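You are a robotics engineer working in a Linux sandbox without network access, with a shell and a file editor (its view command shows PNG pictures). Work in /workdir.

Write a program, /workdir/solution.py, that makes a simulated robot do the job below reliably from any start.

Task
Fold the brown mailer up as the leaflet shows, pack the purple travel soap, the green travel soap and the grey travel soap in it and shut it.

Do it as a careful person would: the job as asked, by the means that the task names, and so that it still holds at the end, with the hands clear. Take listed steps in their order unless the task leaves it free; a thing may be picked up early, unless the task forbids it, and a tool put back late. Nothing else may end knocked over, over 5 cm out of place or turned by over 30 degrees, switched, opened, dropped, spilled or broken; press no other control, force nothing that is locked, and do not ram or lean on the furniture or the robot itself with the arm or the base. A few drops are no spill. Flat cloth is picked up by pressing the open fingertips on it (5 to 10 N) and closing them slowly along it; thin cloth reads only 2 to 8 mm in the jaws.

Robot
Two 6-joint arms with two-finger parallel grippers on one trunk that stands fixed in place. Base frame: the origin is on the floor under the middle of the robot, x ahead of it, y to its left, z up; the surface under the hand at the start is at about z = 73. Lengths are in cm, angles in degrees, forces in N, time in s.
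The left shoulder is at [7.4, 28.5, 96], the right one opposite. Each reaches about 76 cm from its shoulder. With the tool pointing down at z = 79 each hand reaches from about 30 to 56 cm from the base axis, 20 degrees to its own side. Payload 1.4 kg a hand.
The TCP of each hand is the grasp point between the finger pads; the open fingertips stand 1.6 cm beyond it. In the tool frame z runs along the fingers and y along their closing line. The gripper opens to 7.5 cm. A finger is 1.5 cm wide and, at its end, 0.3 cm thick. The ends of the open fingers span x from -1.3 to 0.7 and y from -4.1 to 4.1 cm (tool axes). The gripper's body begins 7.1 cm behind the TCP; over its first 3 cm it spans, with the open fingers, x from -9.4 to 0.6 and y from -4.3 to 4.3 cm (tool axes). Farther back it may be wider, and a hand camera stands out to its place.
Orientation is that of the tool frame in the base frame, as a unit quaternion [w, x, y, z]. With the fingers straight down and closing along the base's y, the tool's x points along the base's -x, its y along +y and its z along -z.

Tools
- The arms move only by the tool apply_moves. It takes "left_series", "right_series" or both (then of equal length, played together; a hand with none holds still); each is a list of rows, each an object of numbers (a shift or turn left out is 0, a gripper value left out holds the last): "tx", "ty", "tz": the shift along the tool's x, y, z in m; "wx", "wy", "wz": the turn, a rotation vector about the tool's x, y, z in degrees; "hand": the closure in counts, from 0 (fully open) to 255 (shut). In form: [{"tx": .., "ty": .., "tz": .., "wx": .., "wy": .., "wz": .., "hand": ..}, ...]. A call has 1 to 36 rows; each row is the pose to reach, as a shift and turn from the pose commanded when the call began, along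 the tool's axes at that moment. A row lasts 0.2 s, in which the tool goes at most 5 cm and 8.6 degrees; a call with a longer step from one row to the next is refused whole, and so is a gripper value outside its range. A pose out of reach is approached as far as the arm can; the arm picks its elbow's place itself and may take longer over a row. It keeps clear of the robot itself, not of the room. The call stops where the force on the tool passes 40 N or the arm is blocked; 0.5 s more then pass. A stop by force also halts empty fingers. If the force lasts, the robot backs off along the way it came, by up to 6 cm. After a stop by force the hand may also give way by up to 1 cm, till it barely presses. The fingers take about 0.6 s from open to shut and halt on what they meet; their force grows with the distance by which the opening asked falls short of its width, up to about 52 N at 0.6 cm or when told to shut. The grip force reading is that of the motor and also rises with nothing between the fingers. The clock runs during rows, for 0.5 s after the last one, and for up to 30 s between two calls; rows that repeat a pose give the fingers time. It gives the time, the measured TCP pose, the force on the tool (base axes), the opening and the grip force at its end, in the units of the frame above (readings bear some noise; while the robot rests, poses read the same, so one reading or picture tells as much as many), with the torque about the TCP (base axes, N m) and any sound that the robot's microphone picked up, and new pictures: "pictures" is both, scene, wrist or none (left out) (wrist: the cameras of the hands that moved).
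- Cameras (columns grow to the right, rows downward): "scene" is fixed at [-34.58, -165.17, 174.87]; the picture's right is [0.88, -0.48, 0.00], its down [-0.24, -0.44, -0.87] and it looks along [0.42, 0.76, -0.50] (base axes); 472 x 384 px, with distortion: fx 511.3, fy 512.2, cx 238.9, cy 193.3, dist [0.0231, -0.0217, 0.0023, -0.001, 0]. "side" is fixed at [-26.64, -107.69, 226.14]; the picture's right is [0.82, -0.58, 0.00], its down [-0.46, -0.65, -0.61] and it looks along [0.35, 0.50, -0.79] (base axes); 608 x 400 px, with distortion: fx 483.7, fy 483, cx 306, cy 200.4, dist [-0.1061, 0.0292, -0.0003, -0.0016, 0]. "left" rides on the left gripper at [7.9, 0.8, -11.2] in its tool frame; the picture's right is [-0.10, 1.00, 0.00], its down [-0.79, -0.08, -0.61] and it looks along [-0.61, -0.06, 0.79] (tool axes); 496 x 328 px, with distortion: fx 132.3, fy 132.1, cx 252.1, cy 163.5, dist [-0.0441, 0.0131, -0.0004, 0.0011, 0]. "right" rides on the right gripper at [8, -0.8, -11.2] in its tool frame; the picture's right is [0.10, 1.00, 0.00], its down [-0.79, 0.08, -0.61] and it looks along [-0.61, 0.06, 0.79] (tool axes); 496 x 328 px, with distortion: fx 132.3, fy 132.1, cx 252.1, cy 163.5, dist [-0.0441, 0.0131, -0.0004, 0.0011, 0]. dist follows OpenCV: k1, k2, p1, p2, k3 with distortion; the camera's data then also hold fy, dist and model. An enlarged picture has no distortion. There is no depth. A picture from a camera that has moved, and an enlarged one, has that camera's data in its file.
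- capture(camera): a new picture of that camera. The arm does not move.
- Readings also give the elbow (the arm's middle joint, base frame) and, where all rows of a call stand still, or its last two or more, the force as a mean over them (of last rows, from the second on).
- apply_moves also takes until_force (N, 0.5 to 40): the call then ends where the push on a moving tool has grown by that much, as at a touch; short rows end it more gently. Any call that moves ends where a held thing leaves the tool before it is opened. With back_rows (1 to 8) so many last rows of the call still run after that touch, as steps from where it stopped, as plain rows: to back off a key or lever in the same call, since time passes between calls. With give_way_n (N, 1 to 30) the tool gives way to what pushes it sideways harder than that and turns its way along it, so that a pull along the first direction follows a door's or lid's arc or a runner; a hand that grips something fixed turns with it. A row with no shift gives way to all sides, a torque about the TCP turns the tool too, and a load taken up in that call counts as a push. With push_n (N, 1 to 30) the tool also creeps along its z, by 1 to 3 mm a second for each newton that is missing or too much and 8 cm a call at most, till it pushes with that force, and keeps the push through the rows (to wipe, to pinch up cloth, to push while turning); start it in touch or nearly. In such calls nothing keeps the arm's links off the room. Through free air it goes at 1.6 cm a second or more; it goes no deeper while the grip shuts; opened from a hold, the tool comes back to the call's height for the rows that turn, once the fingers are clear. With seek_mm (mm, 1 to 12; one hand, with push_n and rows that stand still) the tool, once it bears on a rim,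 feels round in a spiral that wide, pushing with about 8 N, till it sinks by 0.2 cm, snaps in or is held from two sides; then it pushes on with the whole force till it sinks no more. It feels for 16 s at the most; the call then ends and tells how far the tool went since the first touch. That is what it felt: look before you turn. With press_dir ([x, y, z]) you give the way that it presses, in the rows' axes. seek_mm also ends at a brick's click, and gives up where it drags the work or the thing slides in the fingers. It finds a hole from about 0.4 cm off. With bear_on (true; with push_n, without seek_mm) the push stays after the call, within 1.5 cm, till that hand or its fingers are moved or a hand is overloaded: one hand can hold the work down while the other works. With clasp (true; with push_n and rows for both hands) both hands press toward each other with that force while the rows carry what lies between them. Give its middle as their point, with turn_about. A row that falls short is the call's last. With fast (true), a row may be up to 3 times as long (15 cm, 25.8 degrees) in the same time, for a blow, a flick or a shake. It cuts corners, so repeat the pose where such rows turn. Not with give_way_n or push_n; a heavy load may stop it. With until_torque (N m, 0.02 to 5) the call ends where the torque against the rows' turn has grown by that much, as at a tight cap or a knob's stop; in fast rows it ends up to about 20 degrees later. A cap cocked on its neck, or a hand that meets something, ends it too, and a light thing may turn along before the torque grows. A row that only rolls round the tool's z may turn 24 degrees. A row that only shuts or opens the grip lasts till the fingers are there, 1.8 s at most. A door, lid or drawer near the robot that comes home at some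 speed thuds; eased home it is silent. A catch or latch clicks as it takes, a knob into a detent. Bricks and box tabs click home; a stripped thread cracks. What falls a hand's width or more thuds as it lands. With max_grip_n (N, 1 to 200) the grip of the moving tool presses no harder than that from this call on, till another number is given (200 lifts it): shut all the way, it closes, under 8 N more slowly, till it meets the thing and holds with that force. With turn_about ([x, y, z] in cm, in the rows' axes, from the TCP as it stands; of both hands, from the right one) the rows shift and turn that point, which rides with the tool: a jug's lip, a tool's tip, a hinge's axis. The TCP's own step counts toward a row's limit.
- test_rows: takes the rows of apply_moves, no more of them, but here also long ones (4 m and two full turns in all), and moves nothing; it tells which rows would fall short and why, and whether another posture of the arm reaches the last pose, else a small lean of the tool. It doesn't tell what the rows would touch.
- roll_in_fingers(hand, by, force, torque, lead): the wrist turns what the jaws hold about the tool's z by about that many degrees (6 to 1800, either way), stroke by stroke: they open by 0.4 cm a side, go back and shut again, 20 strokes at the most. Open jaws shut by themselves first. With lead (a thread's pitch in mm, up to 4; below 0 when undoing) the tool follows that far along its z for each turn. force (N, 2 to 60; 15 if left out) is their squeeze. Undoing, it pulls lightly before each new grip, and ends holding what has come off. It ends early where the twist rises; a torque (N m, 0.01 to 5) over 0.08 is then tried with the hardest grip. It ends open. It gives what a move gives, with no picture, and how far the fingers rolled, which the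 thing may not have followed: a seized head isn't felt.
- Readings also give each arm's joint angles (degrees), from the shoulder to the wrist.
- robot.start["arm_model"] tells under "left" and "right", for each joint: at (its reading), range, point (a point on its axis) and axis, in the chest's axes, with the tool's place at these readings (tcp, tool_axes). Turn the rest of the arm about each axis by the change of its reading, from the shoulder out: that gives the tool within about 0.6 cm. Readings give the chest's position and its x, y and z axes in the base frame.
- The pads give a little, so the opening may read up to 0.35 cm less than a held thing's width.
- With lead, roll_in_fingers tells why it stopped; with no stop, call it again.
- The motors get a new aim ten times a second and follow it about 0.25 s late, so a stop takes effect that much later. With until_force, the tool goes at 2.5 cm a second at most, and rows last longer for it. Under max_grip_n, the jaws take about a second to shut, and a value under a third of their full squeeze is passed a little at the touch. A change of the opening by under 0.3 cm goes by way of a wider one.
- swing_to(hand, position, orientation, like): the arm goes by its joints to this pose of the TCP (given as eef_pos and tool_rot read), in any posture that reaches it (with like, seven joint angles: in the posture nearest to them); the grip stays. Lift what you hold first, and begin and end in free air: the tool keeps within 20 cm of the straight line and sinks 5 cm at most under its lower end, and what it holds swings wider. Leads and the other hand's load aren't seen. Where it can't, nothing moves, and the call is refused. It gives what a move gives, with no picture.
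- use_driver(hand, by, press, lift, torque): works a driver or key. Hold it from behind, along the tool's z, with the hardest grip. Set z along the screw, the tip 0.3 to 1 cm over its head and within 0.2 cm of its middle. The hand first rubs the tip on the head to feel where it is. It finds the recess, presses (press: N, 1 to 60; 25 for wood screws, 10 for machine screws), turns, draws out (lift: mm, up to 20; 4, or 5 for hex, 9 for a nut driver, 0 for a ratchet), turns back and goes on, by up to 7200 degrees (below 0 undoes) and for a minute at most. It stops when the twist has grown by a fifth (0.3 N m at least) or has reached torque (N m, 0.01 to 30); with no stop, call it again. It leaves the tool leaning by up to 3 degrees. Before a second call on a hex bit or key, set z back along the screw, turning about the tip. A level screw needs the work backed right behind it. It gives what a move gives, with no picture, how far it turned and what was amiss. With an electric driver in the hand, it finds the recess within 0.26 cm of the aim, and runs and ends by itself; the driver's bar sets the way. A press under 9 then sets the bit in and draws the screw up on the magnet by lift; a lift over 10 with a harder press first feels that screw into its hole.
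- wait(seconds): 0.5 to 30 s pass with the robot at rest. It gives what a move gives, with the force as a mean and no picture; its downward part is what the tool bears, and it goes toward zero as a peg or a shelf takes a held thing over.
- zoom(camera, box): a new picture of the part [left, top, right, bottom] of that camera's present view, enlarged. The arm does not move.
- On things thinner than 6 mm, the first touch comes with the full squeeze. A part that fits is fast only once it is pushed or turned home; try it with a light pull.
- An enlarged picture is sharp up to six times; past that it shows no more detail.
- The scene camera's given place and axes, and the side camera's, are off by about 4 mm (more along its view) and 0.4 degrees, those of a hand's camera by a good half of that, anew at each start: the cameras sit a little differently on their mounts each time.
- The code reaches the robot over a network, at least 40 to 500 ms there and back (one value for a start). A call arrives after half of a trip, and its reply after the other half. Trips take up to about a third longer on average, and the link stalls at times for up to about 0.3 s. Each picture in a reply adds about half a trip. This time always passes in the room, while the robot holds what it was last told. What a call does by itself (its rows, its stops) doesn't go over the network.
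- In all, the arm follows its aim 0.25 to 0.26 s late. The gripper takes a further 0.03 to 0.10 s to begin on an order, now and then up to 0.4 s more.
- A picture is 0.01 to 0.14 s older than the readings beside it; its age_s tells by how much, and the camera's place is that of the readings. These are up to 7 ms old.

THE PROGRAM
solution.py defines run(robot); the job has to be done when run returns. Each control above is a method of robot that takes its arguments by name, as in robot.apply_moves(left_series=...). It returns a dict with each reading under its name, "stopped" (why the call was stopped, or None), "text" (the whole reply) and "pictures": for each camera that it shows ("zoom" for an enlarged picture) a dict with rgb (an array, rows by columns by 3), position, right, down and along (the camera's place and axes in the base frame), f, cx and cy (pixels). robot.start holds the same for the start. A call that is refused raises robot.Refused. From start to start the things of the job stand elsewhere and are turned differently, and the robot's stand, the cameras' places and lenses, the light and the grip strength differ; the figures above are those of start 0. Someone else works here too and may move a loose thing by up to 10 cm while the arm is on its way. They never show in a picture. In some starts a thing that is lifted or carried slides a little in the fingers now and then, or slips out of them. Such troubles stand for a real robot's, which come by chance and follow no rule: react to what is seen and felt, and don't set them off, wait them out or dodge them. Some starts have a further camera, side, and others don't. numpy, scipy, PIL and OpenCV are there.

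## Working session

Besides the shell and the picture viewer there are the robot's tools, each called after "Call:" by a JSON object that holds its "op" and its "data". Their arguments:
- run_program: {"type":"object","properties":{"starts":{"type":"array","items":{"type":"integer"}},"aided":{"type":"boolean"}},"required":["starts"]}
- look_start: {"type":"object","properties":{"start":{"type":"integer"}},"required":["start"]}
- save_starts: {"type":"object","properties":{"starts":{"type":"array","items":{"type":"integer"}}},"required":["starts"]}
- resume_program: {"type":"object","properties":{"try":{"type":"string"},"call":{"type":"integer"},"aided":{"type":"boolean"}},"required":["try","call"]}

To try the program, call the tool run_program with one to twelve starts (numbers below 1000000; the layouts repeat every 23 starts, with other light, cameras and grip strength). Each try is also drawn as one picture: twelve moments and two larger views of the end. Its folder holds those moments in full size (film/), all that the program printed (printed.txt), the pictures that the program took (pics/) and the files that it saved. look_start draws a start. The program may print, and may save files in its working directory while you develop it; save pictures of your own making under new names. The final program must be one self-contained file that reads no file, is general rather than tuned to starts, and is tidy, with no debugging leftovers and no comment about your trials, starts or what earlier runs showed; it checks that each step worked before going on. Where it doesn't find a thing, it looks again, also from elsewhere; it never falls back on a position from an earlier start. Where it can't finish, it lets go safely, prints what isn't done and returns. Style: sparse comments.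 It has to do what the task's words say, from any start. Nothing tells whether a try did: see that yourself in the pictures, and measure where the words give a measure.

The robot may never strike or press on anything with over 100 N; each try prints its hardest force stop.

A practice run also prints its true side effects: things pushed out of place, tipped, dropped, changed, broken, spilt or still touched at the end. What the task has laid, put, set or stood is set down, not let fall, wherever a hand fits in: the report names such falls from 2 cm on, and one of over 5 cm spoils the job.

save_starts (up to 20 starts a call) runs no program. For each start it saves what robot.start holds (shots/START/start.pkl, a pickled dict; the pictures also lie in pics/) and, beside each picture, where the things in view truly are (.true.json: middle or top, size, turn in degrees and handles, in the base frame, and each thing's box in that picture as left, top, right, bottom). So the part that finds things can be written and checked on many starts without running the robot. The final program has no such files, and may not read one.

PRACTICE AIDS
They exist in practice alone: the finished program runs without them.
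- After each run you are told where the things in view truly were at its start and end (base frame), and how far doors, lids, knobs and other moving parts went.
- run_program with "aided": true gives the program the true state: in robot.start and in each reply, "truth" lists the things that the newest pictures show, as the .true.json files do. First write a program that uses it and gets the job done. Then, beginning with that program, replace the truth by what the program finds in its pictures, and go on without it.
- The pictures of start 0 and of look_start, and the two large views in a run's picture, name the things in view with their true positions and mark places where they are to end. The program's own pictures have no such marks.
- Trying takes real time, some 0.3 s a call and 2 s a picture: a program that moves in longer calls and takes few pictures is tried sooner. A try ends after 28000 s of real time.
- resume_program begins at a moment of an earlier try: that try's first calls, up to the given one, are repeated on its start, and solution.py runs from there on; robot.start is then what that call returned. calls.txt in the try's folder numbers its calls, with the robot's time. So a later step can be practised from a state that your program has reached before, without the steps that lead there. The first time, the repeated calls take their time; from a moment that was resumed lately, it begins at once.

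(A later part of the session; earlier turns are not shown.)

View /workdir/runs/003_start0/pics/001_zoom.png

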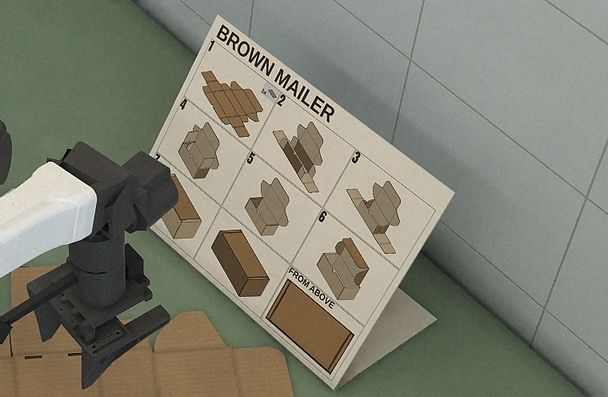

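View /workdir/runs/003_start0/pics/006_zoom.png

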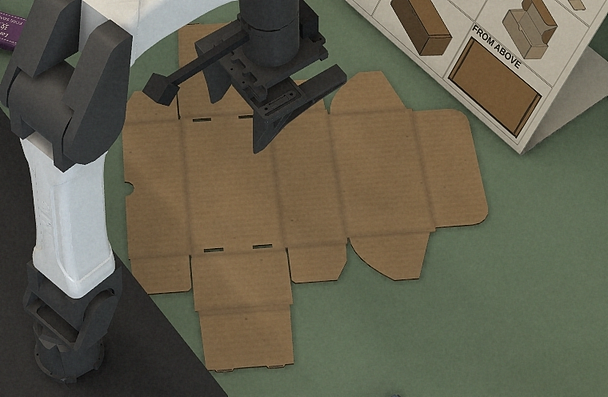

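View /workdir/runs/003_start0/film.png

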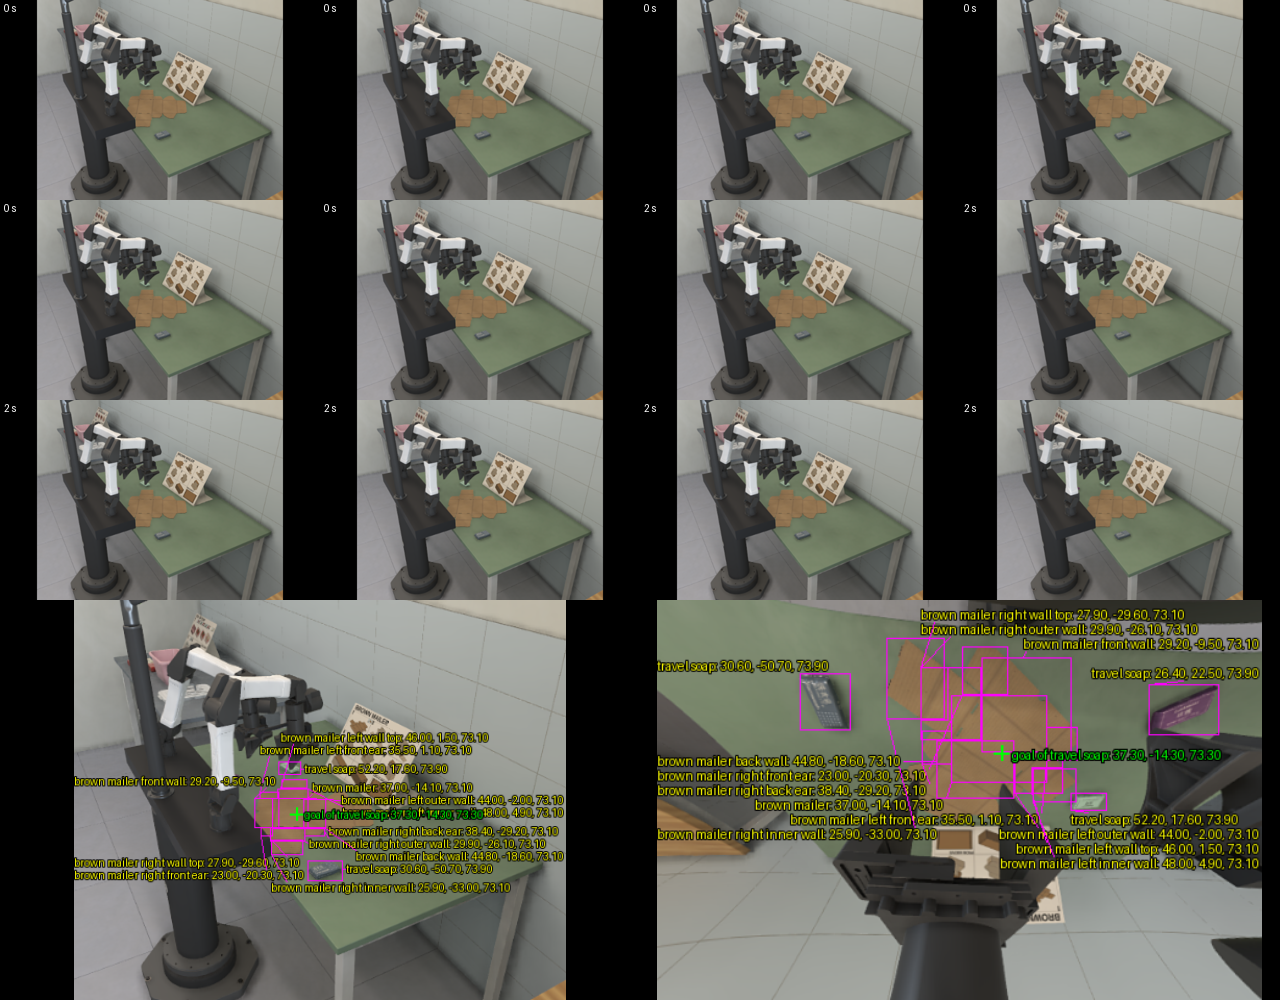

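```bash
cd /workdir; python3 -c "
from PIL import Image
ims=[Image.open(f'runs/003_start0/pics/00{i}_zoom.png') for i in (2,3,4,5)]
W=max(i.width for i in ims);H=max(i.height for i in ims)
o=Image.new('RGB',(2*W,2*H))
for k,i in enumerate(ims): o.paste(i,((k%2)*W,(k//2)*H))
o=o.resize((int(o.width*1.3),int(o.height*1.3)),Image.LANCZOS)
o.save('v.png')"
cat > montage.py <<'E'
import sys
from PIL import Image, ImageDraw
def montage(files,out,cols=3,scale=1.0,labels=None):
    ims=[Image.open(f).convert('RGB') if isinstance(f,str) else Image.fromarray(f) for f in files]
    W=max(i.width for i in ims);H=max(i.height for i in ims)
    rows=(len(ims)+cols-1)//cols
    o=Image.new('RGB',(cols*W,rows*H))
    for k,i in enumerate(ims):
        o.paste(i,((k%cols)*W,(k//cols)*H))
    if scale!=1: o=o.resize((int(o.width*scale),int(o.height*scale)),Image.LANCZOS)
    d=ImageDraw.Draw(o)
    for k,f in enumerate(files):
        lab=labels[k] if labels else (f.split('/')[-1] if isinstance(f,str) else str(k))
        d.text((int((k%cols)*W*scale)+2,int((k//cols)*H*scale)+2),lab,fill=(255,255,0))
    o.save(out)
if __name__=='__main__':
    montage(sys.argv[3:],'/workdir/v.png',int(sys.argv[1]),float(sys.argv[2]))
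E
python3 -c "
from montage import montage
montage([f'shots/{s}/pics/000_scene.png' for s in range(12)],'v2.png',4,0.85,[str(s) for s in range(12)])
montage([f'shots/{s}/pics/000_scene.png' for s in range(12,24)],'v3.png',4,0.85,[str(s) for s in range(12,24)])
"
```

```text
(no output)
```

View /workdir/v.png

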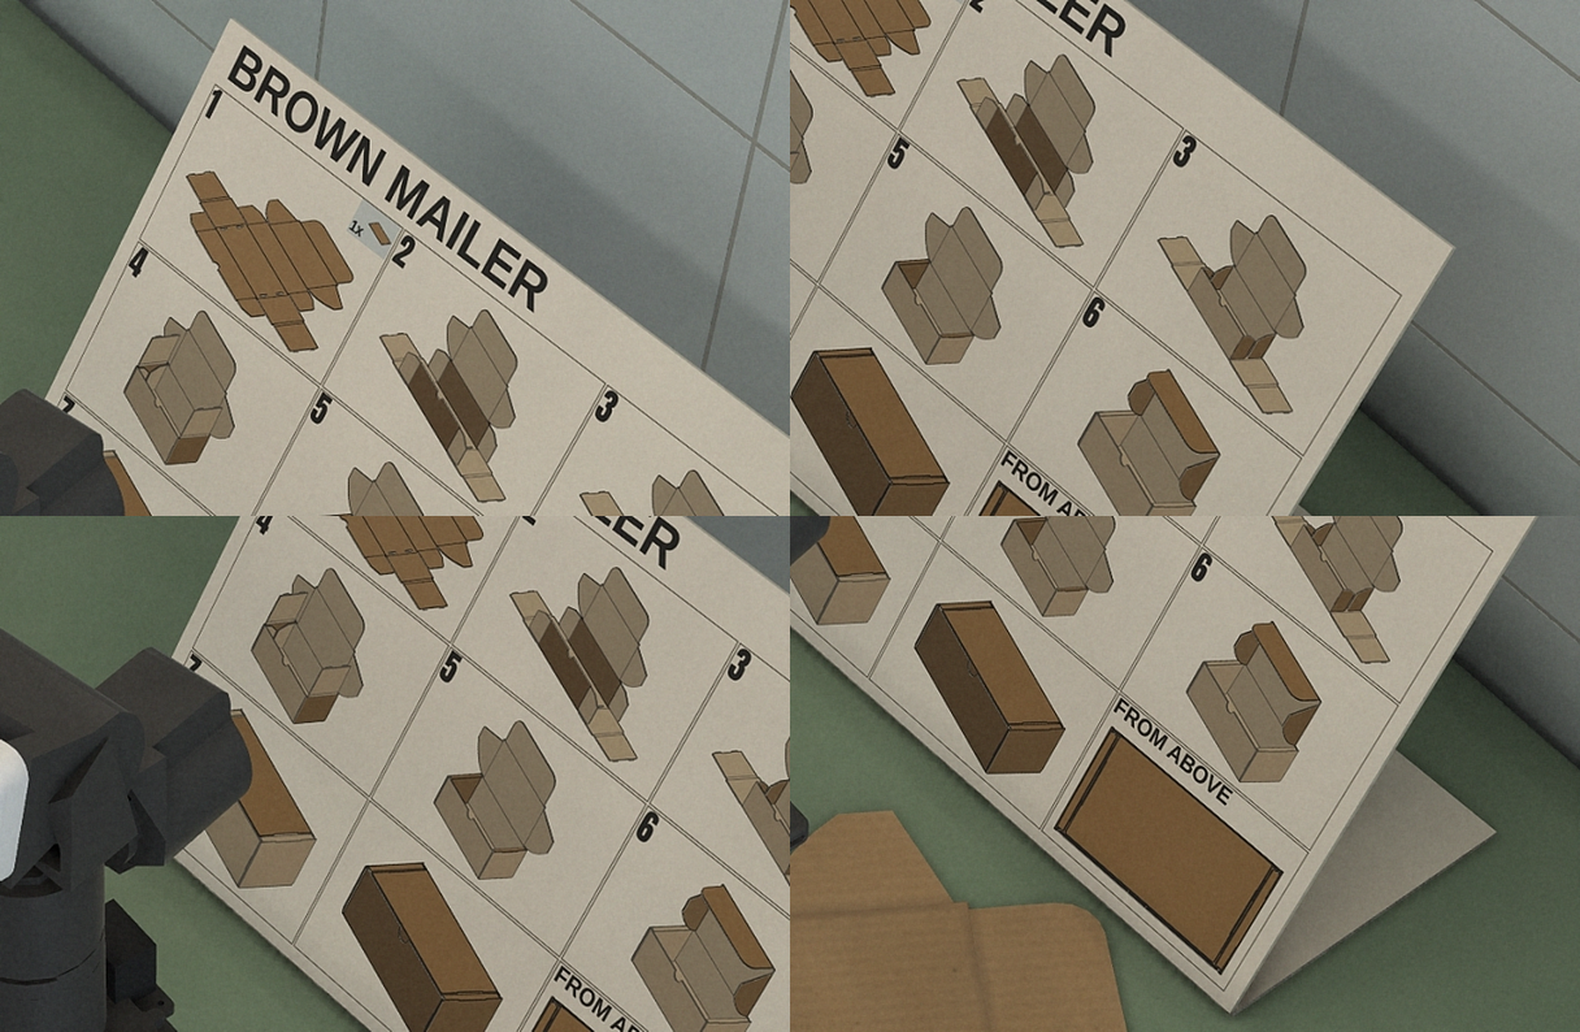

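View /workdir/v2.png

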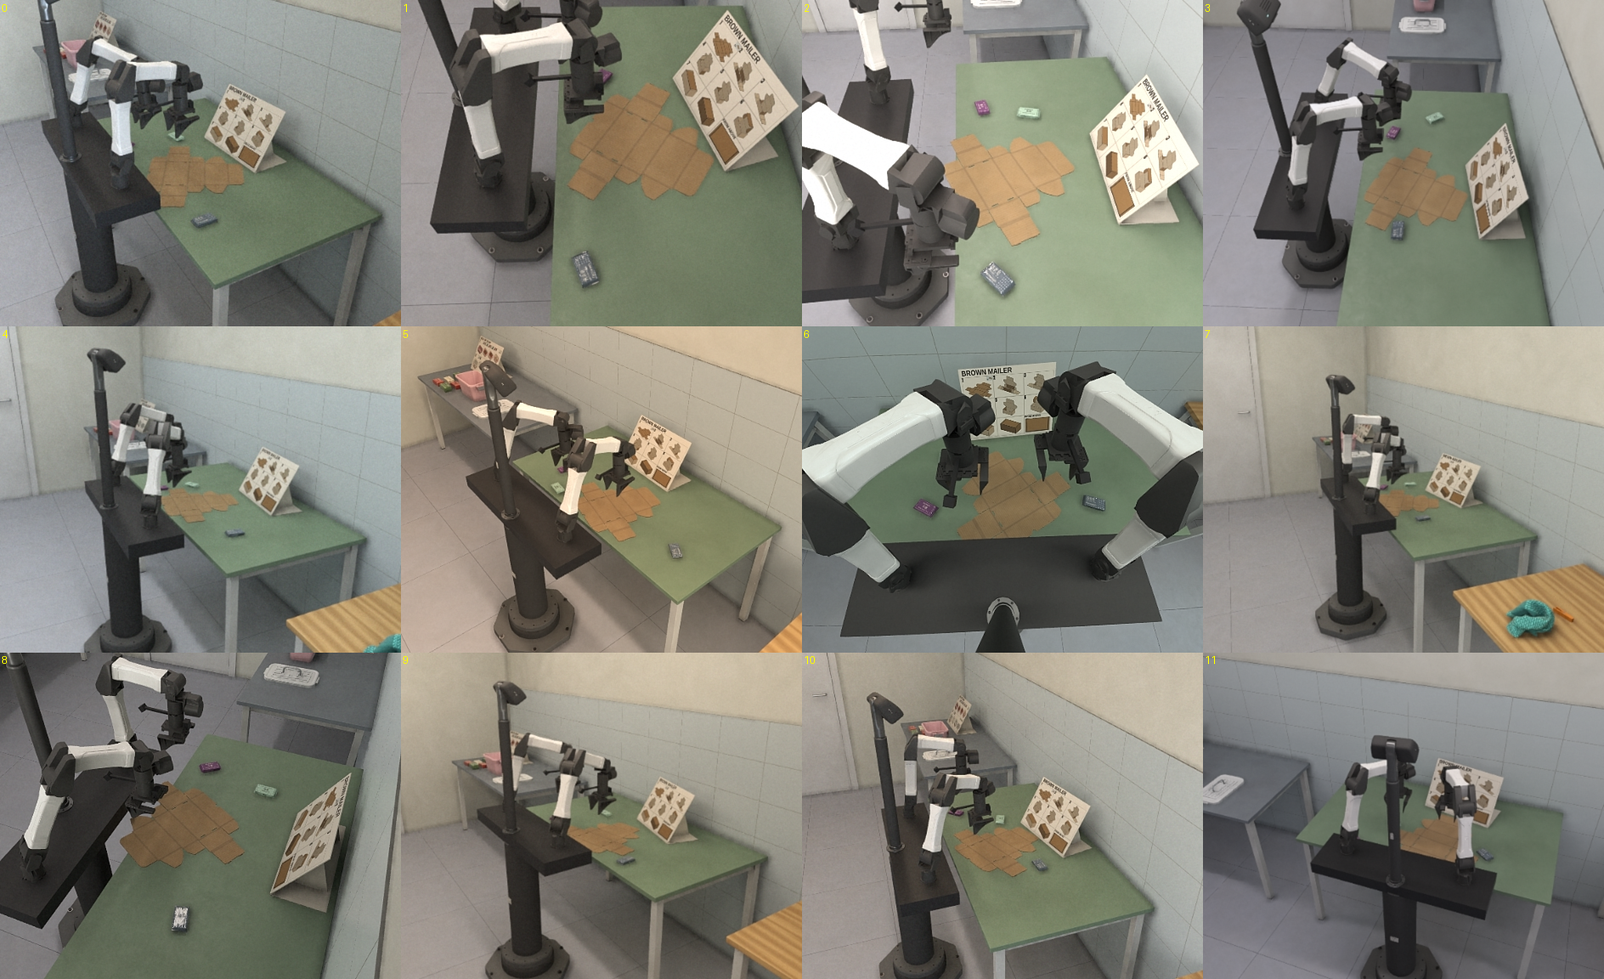

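View /workdir/v3.png

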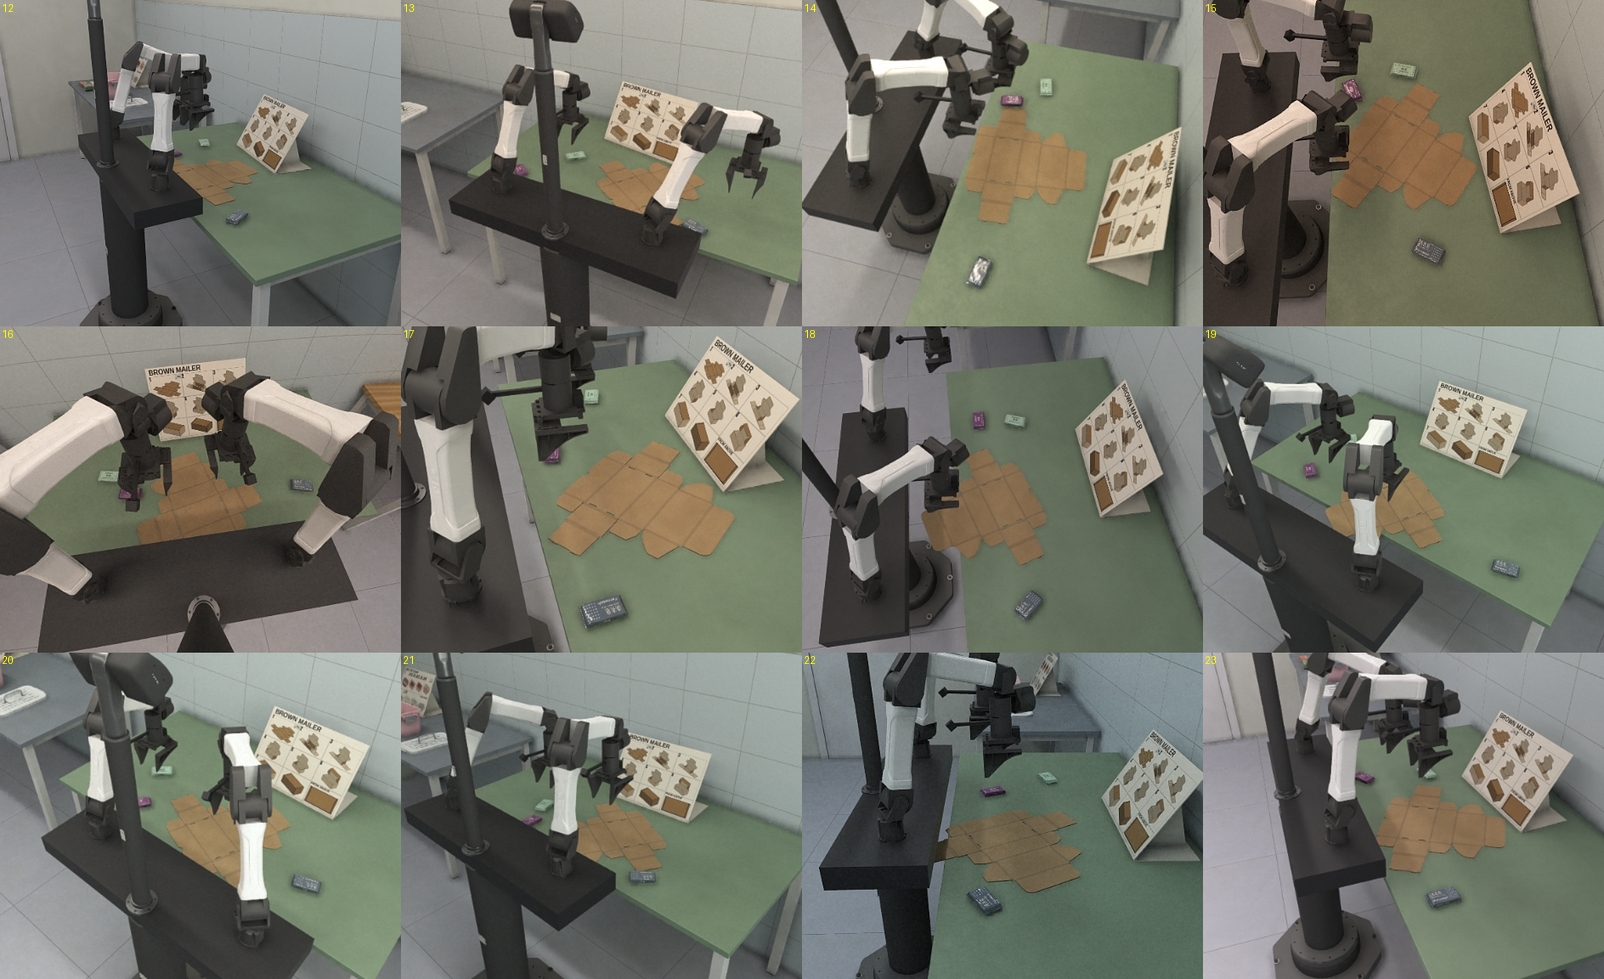

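```bash
cd /workdir; cat > tab2.py <<'E'
import json,glob,pickle,numpy as np,collections
P=collections.defaultdict(list)
for s in range(40):
    th={}
    for f in glob.glob(f'shots/{s}/pics/*.true.json'):
        for t in json.load(open(f))['things']: th[t['name']]=t
    m=th['brown mailer'];a=np.radians(m['yaw']);R=np.array([[np.cos(a),np.sin(a)],[-np.sin(a),np.cos(a)]])
    for k,t in th.items():
        if 'pivot' in t:
            P[k].append(np.r_[R@(np.array(t['pivot'][:2])-m['centre'][:2]),R@(np.array(t['centre'][:2])-m['centre'][:2]),R@(np.array(t.get('handles',[m['centre']])[0][:2])-m['centre'][:2])])
    d=pickle.load(open(f'shots/{s}/start.pkl','rb'))
    if s<23: print(s,{c:(p['position'].round(0).tolist(),p['f'],p['rgb'].shape[:2],p.get('model')) for c,p in d['pictures'].items() if c in('scene','side')},d['pictures']['left']['f'],d['pictures']['left']['rgb'].shape[:2],d['pictures']['left'].get('model'))
for k,v in P.items(): print(k,len(v),np.mean(v,0).round(2))
E
python3 tab2.py
```

```text
0 {'scene': ([-35.0, -165.0, 175.0], 511.3, (384, 472), 'radial'), 'side': ([-27.0, -108.0, 226.0], 483.7, (400, 608), 'radial')} 132.3 (328, 496) radial
1 {'scene': ([35.0, -93.0, 189.0], 511.3, (384, 472), 'radial'), 'side': ([38.0, -164.0, 212.0], 483.7, (400, 608), 'radial')} 132.3 (328, 496) radial
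2 {'scene': ([43.0, -85.0, 167.0], 422.2, (384, 472), 'radial'), 'side': ([-118.0, -174.0, 212.0], 483.7, (400, 608), 'radial')} 132.3 (328, 496) radial
3 {'scene': ([56.0, -137.0, 224.0], 511.3, (384, 472), 'radial'), 'side': ([-70.0, -78.0, 228.0], 483.7, (400, 608), 'radial')} 132.3 (328, 496) radial
4 {'scene': ([-47.0, -195.0, 166.0], 511.3, (384, 472), 'radial'), 'side': ([-56.0, -245.0, 214.0], 483.7, (400, 608), 'radial')} 132.3 (328, 496) radial
5 {'scene': ([-71.0, -154.0, 218.0], 511.3, (384, 472), 'radial'), 'side': ([81.0, -212.0, 234.0], 483.7, (400, 608), 'radial')} 132.3 (328, 496) radial
6 {'scene': ([2.0, -0.0, 148.0], 226.7, (384, 472), 'radial'), 'side': ([40.0, -144.0, 228.0], 483.7, (400, 608), 'radial')} 132.3 (328, 496) radial
7 {'scene': ([-59.0, -247.0, 175.0], 511.3, (384, 472), 'radial'), 'side': ([-41.0, -140.0, 156.0], 483.7, (400, 608), 'radial')} 132.3 (328, 496) radial
8 {'scene': ([87.0, -89.0, 198.0], 511.3, (384, 472), 'radial'), 'side': ([-60.0, -172.0, 226.0], 483.7, (400, 608), 'radial')} 132.3 (328, 496) radial
9 {'scene': ([-81.0, -197.0, 167.0], 511.3, (384, 472), 'radial'), 'side': ([75.0, -119.0, 152.0], 483.7, (400, 608), 'radial')} 132.3 (328, 496) radial
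10 {'scene': ([-12.0, -184.0, 200.0], 511.3, (384, 472), 'radial'), 'side': ([-17.0, -245.0, 203.0], 483.7, (400, 608), 'radial')} 132.3 (328, 496) radial
11 {'scene': ([-135.0, -54.0, 232.0], 511.3, (384, 472), 'radial'), 'side': ([-18.0, -107.0, 189.0], 483.7, (400, 608), 'radial')} 132.3 (328, 496) radial
12 {'scene': ([-42.0, -162.0, 151.0], 511.3, (384, 472), 'radial')} 132.3 (328, 496) radial
13 {'scene': ([-95.0, -63.0, 181.0], 511.3, (384, 472), 'radial'), 'side': ([21.0, -87.0, 184.0], 448.0, (400, 608), 'radial')} 132.3 (328, 496) radial
14 {'scene': ([67.0, -81.0, 194.0], 457.9, (384, 472), 'radial'), 'side': ([-82.0, -185.0, 235.0], 483.7, (400, 608), 'radial')} 132.3 (328, 496) radial
15 {'scene': ([48.0, -56.0, 201.0], 511.3, (384, 472), 'radial'), 'side': ([-89.0, -113.0, 214.0], 483.7, (400, 608), 'radial')} 132.3 (328, 496) radial
16 {'scene': ([2.0, -1.0, 148.0], 232.7, (384, 472), 'radial'), 'side': ([76.0, -88.0, 169.0], 478.9, (400, 608), 'radial')} 132.3 (328, 496) radial
17 {'scene': ([16.0, -82.0, 149.0], 492.9, (384, 472), 'radial'), 'side': ([13.0, -205.0, 173.0], 483.7, (400, 608), 'radial')} 132.3 (328, 496) radial
18 {'scene': ([43.0, -71.0, 205.0], 468.8, (384, 472), 'radial'), 'side': ([-104.0, -138.0, 147.0], 483.7, (400, 608), 'radial')} 132.3 (328, 496) radial
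19 {'scene': ([-51.0, -84.0, 195.0], 511.3, (384, 472), 'radial'), 'side': ([67.0, -95.0, 195.0], 406.6, (400, 608), 'radial')} 132.3 (328, 496) radial
20 {'scene': ([-50.0, -60.0, 187.0], 511.3, (384, 472), 'radial'), 'side': ([68.0, -66.0, 187.0], 451.5, (400, 608), 'radial')} 132.3 (328, 496) radial
21 {'scene': ([-64.0, -111.0, 168.0], 511.3, (384, 472), 'radial'), 'side': ([63.0, -86.0, 160.0], 458.2, (400, 608), 'radial')} 132.3 (328, 496) radial
22 {'scene': ([30.0, -128.0, 142.0], 511.3, (384, 472), 'radial'), 'side': ([-205.0, -16.0, 222.0], 483.7, (400, 608), 'radial')} 132.3 (328, 496) radial
brown mailer left front ear 32 [-10.    -9.14 -12.4   -8.91 -14.19  -8.53]
brown mailer front wall 35 [-0.01 -5.41 -0.   -9.03  0.    0.  ]
brown mailer right outer wall 39 [1.033e+01 1.000e-02 1.400e+01 0.000e+00 0.000e+00 0.000e+00]
brown mailer right wall top 38 [1.763e+01 1.000e-02 1.798e+01 1.000e-02 0.000e+00 0.000e+00]
brown mailer left outer wall 36 [-1.034e+01 -2.000e-02 -1.400e+01 -1.000e-02  0.000e+00  0.000e+00]
brown mailer right front ear 36 [ 9.99 -9.12 12.4  -8.92 14.19 -8.53]
brown mailer right back ear 34 [ 9.99  9.12 12.38  8.91 14.18  8.54]
brown mailer right inner wall 35 [ 1.831e+01 -1.000e-02  2.191e+01 -1.000e-02  2.473e+01 -0.000e+00]
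brown mailer left wall top 35 [-1.763e+01 -1.000e-02 -1.798e+01 -2.000e-02  0.000e+00  0.000e+00]
brown mailer left inner wall 30 [-1.833e+01 -1.000e-02 -2.190e+01 -1.000e-02 -2.473e+01 -2.000e-02]
brown mailer back wall 28 [-0.    5.38 -0.02  9.05  0.    0.  ]
brown mailer right lid wing 15 [ 9.16 17.8  11.86 17.91 14.77 18.86]
brown mailer left back ear 21 [-10.     9.11 -12.41   8.88 -14.19   8.5 ]
brown mailer lid 7 [-0.05 12.67 -0.06 17.93  0.    0.  ]
brown mailer left lid wing 8 [ -9.26  17.76 -11.97  17.84 -14.86  18.78]
brown mailer tuck flap 5 [-0.13 23.12 -0.16 26.47 -0.16 28.96]
```

```bash
mkdir -p /workdir/src; cd /workdir; cat > src/a_core.py <<'E'
import numpy as np
import cv2
from scipy.spatial.transform import Rotation as Rot
from scipy.optimize import least_squares

SIDES = ('left', 'right')
UP = np.array([0.0, 0.0, 1.0])


def unit(v):
    v = np.asarray(v, float)
    return v / np.linalg.norm(v)


def rot(axis, deg):
    return Rot.from_rotvec(unit(axis) * np.radians(deg)).as_matrix()


def pose(p=(0, 0, 0), R=np.eye(3)):
    T = np.eye(4)
    T[:3, :3] = R
    T[:3, 3] = p
    return T


def inv(T):
    return pose(-T[:3, :3].T @ T[:3, 3], T[:3, :3].T)


def apply(T, pts):
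    return np.asarray(pts, float) @ T[:3, :3].T + T[:3, 3]


def rotvec(R):
    return Rot.from_matrix(R).as_rotvec(degrees=True)


def turn(point, axis, deg):
    R = rot(axis, deg)
    return pose(np.asarray(point, float) - R @ np.asarray(point, float), R)


def blend(A, B, s):
    R = A[:3, :3] @ Rot.from_rotvec(s * rotvec(A[:3, :3].T @ B[:3, :3]), degrees=True).as_matrix()
    return pose(A[:3, 3] + s * (B[:3, 3] - A[:3, 3]), R)


def gap(A, B):
    return np.linalg.norm(A[:3, 3] - B[:3, 3]), np.linalg.norm(rotvec(A[:3, :3].T @ B[:3, :3]))


def axes(z, x):
    z = unit(z)
    x = unit(np.asarray(x, float) - z * np.dot(x, z))
    return np.column_stack([x, np.cross(z, x), z])


def read_pose(reply, side):
    w, x, y, z = reply[side + '_tool_rot']
    return pose(reply[side + '_eef_pos'], Rot.from_quat([x, y, z, w]).as_matrix())
E
cat > solution.py <<'E'
import sys,os
sys.path.insert(0,'/workdir/src')
print(os.getcwd(), os.listdir('.'))
from a_core import *
def rows(C,Ts,hand=None):
    out=[]
    for T in Ts:
        D=inv(C)@T; w=rotvec(D[:3,:3]); t=D[:3,3]/100
        r=dict(tx=t[0],ty=t[1],tz=t[2],wx=w[0],wy=w[1],wz=w[2])
        if hand is not None: r['hand']=hand
        out.append({k:float(v) for k,v in r.items()})
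    return out
def run(robot):
    C={s:read_pose(robot.start,s) for s in SIDES}
    print([ (t['name']) for t in robot.start.get('truth',[])] if isinstance(robot.start.get('truth'),list) else robot.start.get('truth'))
    def go(s,T,hand=None,**k):
        d,a=gap(C[s],T); n=int(max(d/3,a/7))+1
        r=robot.apply_moves(**{s+'_series':rows(C[s],[blend(C[s],T,(i+1)/n) for i in range(n)],hand)},**k)
        C[s]=T
        M=read_pose(r,s)
        print(s,T[:3,3].round(2),'err',(M[:3,3]-T[:3,3]).round(2),rotvec(M[:3,:3]@T[:3,:3].T).round(2),r[s+'_ft_force'],r['stopped'],r['t'])
        return r
    D=axes([0,0,-1],[-1,0,0])
    go('left',pose([30,40,100],D))
    r=go('right',pose([40,-15,90],axes([-0.4,0,-1],[-1,0,0])),pictures='both')
    print(r['text']); print(r.keys())
    robot.zoom(camera='right',box=[124,40,372,204])
    r=go('right',pose([40,-50,100],D),hand=255)
    robot.zoom(camera='side',box=[255,160,390,275])
    robot.zoom(camera='side',box=[260,160,330,206])
    robot.zoom(camera='side',box=[260,195,330,241])
    robot.zoom(camera='side',box=[260,230,330,276])
    robot.zoom(camera='side',box=[315,160,385,206])
    robot.zoom(camera='side',box=[315,200,385,246])
    r=go('right',pose([40,-30,85],D),pictures='both')
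    r=go('right',pose([40,-30,80],D))
    r=go('right',pose([40,-30,85],D))
    r=go('right',pose([45,-30,85],D))
    r=go('right',pose([40,-30,85],D))
    r=go('right',pose([40,-25,85],D))
    r=go('right',pose([40,-30,85],D))
    r=go('right',pose([40,-30,90],D))
    r=go('right',pose([40,-30,85],D))
E
```

```text
(no output)
```

Call:
{"op": "run_program", "data": {"starts": [0], "aided": true}}

```text
start 0: the program ran to its end; ended at 21 s after 19 calls; force stops 0; side effects: none; picture: runs/004_start0/film.png
truly, at the start (base frame, cm): brown mailer middle [37.0, -14.1, 73.1], turned -120.0 degrees; travel soap middle [26.4, 22.5, 73.9], turned 124.0 degrees; brown mailer inside top [37.3, -14.3, 73.3], turned -120.0 degrees; travel soap middle [52.2, 17.6, 73.9], turned -81.0 degrees; travel soap middle [30.6, -50.7, 73.9], turned 1.0 degrees; brown mailer left front ear middle [35.5, 1.1, 73.1], turned to -0.0 degrees (shut 90.0, open 0.0); brown mailer front wall middle [29.2, -9.5, 73.1], turned to -0.0 degrees (shut 90.0, open 0.0); brown mailer right outer wall middle [29.9, -26.1, 73.1], turned to -0.0 degrees (shut 90.0, open 0.0); brown mailer right wall top middle [27.9, -29.6, 73.1], turned to 0.0 degrees (shut 90.0, open 0.0); brown mailer left outer wall middle [44.0, -2.0, 73.1], turned to -0.0 degrees (shut 90.0, open 0.0); brown mailer right front ear middle [23.0, -20.3, 73.1], turned to -0.0 degrees (shut 90.0, open 0.0); brown mailer right back ear middle [38.4, -29.2, 73.1], turned to 0.0 degrees (shut 90.0, open 0.0); brown mailer right inner wall middle [25.9, -33.0, 73.1], turned to 0.0 degrees (shut 90.0, open 0.0); brown mailer left wall top middle [46.0, 1.5, 73.1], turned to 0.0 degrees (shut 90.0, open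 0.0); brown mailer left inner wall middle [48.0, 4.9, 73.1], turned to 0.0 degrees (shut 90.0, open 0.0); brown mailer back wall middle [44.8, -18.6, 73.1], turned to -0.0 degrees (shut 90.0, open 0.0)
truly, at the end (base frame, cm): brown mailer middle [37.0, -14.1, 73.1], turned -120.0 degrees; travel soap middle [26.4, 22.5, 73.9], turned 124.0 degrees; brown mailer inside top [37.3, -14.3, 73.3], turned -120.0 degrees; travel soap middle [52.2, 17.6, 73.9], turned -81.0 degrees; travel soap middle [30.6, -50.7, 73.9], turned 1.0 degrees; brown mailer right back ear middle [38.4, -29.2, 73.1], turned to 0.0 degrees (shut 90.0, open 0.0); brown mailer right lid wing middle [46.4, -33.3, 73.1], turned to 0.0 degrees (shut 90.0, open 0.0); brown mailer right outer wall middle [29.9, -26.1, 73.1], turned to -0.0 degrees (shut 90.0, open 0.0); brown mailer right wall top middle [27.9, -29.6, 73.1], turned to 0.0 degrees (shut 90.0, open 0.0); brown mailer right inner wall middle [25.9, -33.0, 73.1], turned to 0.0 degrees (shut 90.0, open 0.0); brown mailer back wall middle [44.8, -18.6, 73.1], turned to -0.0 degrees (shut 90.0, open 0.0); brown mailer lid middle [52.5, -23.1, 73.1], turned to -0.0 degrees (shut 90.0, open 0.0); brown mailer right front ear middle [23.0, -20.3, 73.1], turned to -0.0 degrees (shut 90.0, open 0.0); brown mailer tuck flap middle [59.8, -27.4, 73.1], turned to -0.0 degrees (shut 90.0, open 0.0); brown mailer front wall middle [29.2, -9.5, 73.1], turned to -0.0 degrees (shut 90.0, open 0.0); brown mailer left back ear middle [50.9, -7.8, 73.1], turned to 0.0 degrees (shut 90.0, open 0.0)
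truly, parts that move: brown mailer left front ear turns from 90 (shut) to 0 (open) degrees: -0 at the start, -0 to -0 on the way, -0 at the end; brown mailer front wall turns from 90 (shut) to 0 (open) degrees: -0 at the start, -0 to -0 on the way, -0 at the end; brown mailer right outer wall turns from 90 (shut) to 0 (open) degrees: -0 at the start, -0 to -0 on the way, -0 at the end; brown mailer right wall top turns from 90 (shut) to 0 (open) degrees: 0 at the start, 0 to 0 on the way, 0 at the end; brown mailer left outer wall turns from 90 (shut) to 0 (open) degrees: -0 at the start, -0 to -0 on the way, -0 at the end; brown mailer right front ear turns from 90 (shut) to 0 (open) degrees: -0 at the start, -0 to -0 on the way, -0 at the end; brown mailer right back ear turns from 90 (shut) to 0 (open) degrees: 0 at the start, 0 to 0 on the way, 0 at the end; brown mailer right inner wall turns from 90 (shut) to 0 (open) degrees: 0 at the start, 0 to 0 on the way, 0 at the end
[0.69 0.11 0.23] [-1.7, -1.5, -0.4] None 3.2
right [ 40. -15.  90.] err [-2.48 -2.37  2.67] [ 0.   -6.17  0.  ] [-2.7, -1.6, -0.9] None 4.9
t: 4.9
left_eef_pos: [30.06, 40.07, 100.11]
left_tool_rot: [0.0, -0.002, 1.0, 0.006]
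left_ft_force: [-0.1, -0.4, -0.5]
left_wrist_torque: [0.03, 0.01, 0.02]
left_gripper_width: 7.5
left_grip_force: 0.2
left_joint angles: [-19.1, 6.4, 0.0, 93.0, 80.3, 90.7, -18.9]
left_elbow: [10.71, 31.6, 122.19]
right_eef_pos: [37.52, -17.37, 92.67]
right_tool_rot: [-0.136, 0.0, 0.991, 0.0]
right_ft_force: [-2.7, -1.6, -0.9]
right_wrist_torque: [0.0, -0.02, 0.0]
right_gripper_width: 7.5
right_grip_force: 0.0
right_joint angles: [17.4, 39.9, 0.0, 67.5, 87.6, 85.4, 16.8]
right_elbow: [24.11, -24.29, 116.29]
right hand out of reach, approached as far as the arm can: row 5 (row 5: joint 4 at its end (1 is at the shoulder); short by 1.4 cm and 2.0 degrees)
right joints allow a turn about the tool's z of: [100.0, -140.0]
chest position: [0.0, -0.02, 96.02]
chest axes: [[1.0, 0.0, 0.0], [0.0, 1.0, 0.0], [0.0, 0.0, 1.0]]
dict_keys(['stopped', 'text', 't', 'left_eef_pos', 'left_tool_rot', 'left_ft_force', 'left_wrist_torque', 'left_gripper_width', 'left_grip_force', 'left_joint angles', 'left_elbow', 'right_eef_pos', 'right_tool_rot', 'right_ft_force', 'right_wrist_torque', 'right_gripper_width', 'right_grip_force', 'right_joint angles', 'right_elbow', 'right hand out of reach, approached as far as the arm can', "right joints allow a turn about the tool's z of", 'chest position', 'chest axes', 'truth', 'pictures'])
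right [ 40. -50. 100.] err [-3.47 -1.31  1.84] [-0.34 -5.16 -0.23] [-2.9, 2.4, -2.9] None 8.6
right [ 40. -30.  85.] err [-1.82 -1.29  2.21] [ 0.23 -5.84  0.11] [-1.7, 0.4, 0.4] None 12.5
right [ 40. -30.  80.] err [-1.47 -1.28  2.14] [ 0.34 -5.73  0.  ] [0.2, -0.1, -0.1] None 13.8
right [ 40. -30.  85.] err [-2.06 -1.22  1.49] [ 0.23 -5.27  0.  ] [-1.6, -0.8, -1.1] None 14.8
right [ 45. -30.  85.] err [-2.16 -1.17  2.39] [ 0.34 -5.62  0.  ] [-2.2, 0.0, -0.1] None 15.9
right [ 40. -30.  85.] err [-1.79 -1.19  1.96] [ 0.34 -5.39 -0.23] [1.2, -0.4, -0.4] None 17.0
right [ 40. -25.  85.] err [-2.02 -1.17  1.79] [ 0.34 -5.5   0.11] [-1.6, -0.5, -0.6] None 18.1
right [ 40. -30.  85.] err [-1.93 -1.23  1.74] [-0.23 -5.39 -0.23] [0.0, 0.5, 0.0] None 19.1
right [ 40. -30.  90.] err [-2.48 -1.32  1.58] [-0.23 -5.16 -0.11] [0.0, 1.1, -1.2] None 20.2
right [ 40. -30.  85.] err [-1.92 -1.25  2.12] [-0.23 -5.84  0.  ] [0.6, -0.4, 1.2] None 21.2
```

```bash
cd /workdir; head -c 900 runs/004_start0/printed.txt; ls runs/004_start0/pics | grep png; cd runs/004_start0/pics; python3 /workdir/montage.py 3 0.9 001_right.png 002_zoom.png 003_zoom.png 004_zoom.png 005_zoom.png 006_zoom.png 007_zoom.png 008_zoom.png 009_right.png
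```

```text
/workdir/runs/004_start0 ['.link', 'solution.py', 'printed.txt', 'pics']
['brown mailer', 'travel soap', 'brown mailer inside', 'travel soap', 'travel soap', 'brown mailer left front ear', 'brown mailer front wall', 'brown mailer right outer wall', 'brown mailer right wall top', 'brown mailer left outer wall', 'brown mailer right front ear', 'brown mailer right back ear', 'brown mailer right inner wall', 'brown mailer left wall top', 'brown mailer left inner wall', 'brown mailer back wall']
left [ 30.  40. 100.] err [0.06 0.04 0.1 ] [0.69 0.11 0.23] [-1.7, -1.5, -0.4] None 3.2
right [ 40. -15.  90.] err [-2.48 -2.37  2.67] [ 0.   -6.17  0.  ] [-2.7, -1.6, -0.9] None 4.9
t: 4.9
left_eef_pos: [30.06, 40.07, 100.11]
left_tool_rot: [0.0, -0.002, 1.0, 0.006]
left_ft_force: [-0.1, -0.4, -0.5]
left_wrist_torque: [0.03, 0.01, 0.02]
left_gripper_width: 7.5
left_grip_force: 0.2
left_joint angles: 000_left.png
000_right.png
000_scene.png
000_side.png
002_right.png
002_scene.png
003_zoom.png
005_zoom.png
006_zoom.png
007_zoom.png
008_zoom.png
009_zoom.png
010_zoom.png
012_right.png
012_scene.pngTraceback (most recent call last):
  File "/workdir/montage.py", line 17, in <module>
    montage(sys.argv[3:],'/workdir/v.png',int(sys.argv[1]),float(sys.argv[2]))
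    ~~~~~~~^^^^^^^^^^^^^^^^^^^^^^^^^^^^^^^^^^^^^^^^^^^^^^^^^^^^^^^^^^^^^^^^^^^
  File "/workdir/montage.py", line 4, in montage
    ims=[Image.open(f).convert('RGB') if isinstance(f,str) else Image.fromarray(f) for f in files]
         ~~~~~~~~~~^^^
    fp = builtins.open(filename, "rb")
FileNotFoundError: [Errno 2] No such file or directory: '001_right.png'
```

```bash
cd /workdir/runs/004_start0/pics; python3 /workdir/montage.py 3 0.85 002_right.png 003_zoom.png 005_zoom.png 006_zoom.png 007_zoom.png 008_zoom.png 009_zoom.png 010_zoom.png 012_right.png
```

```text
(no output)
```

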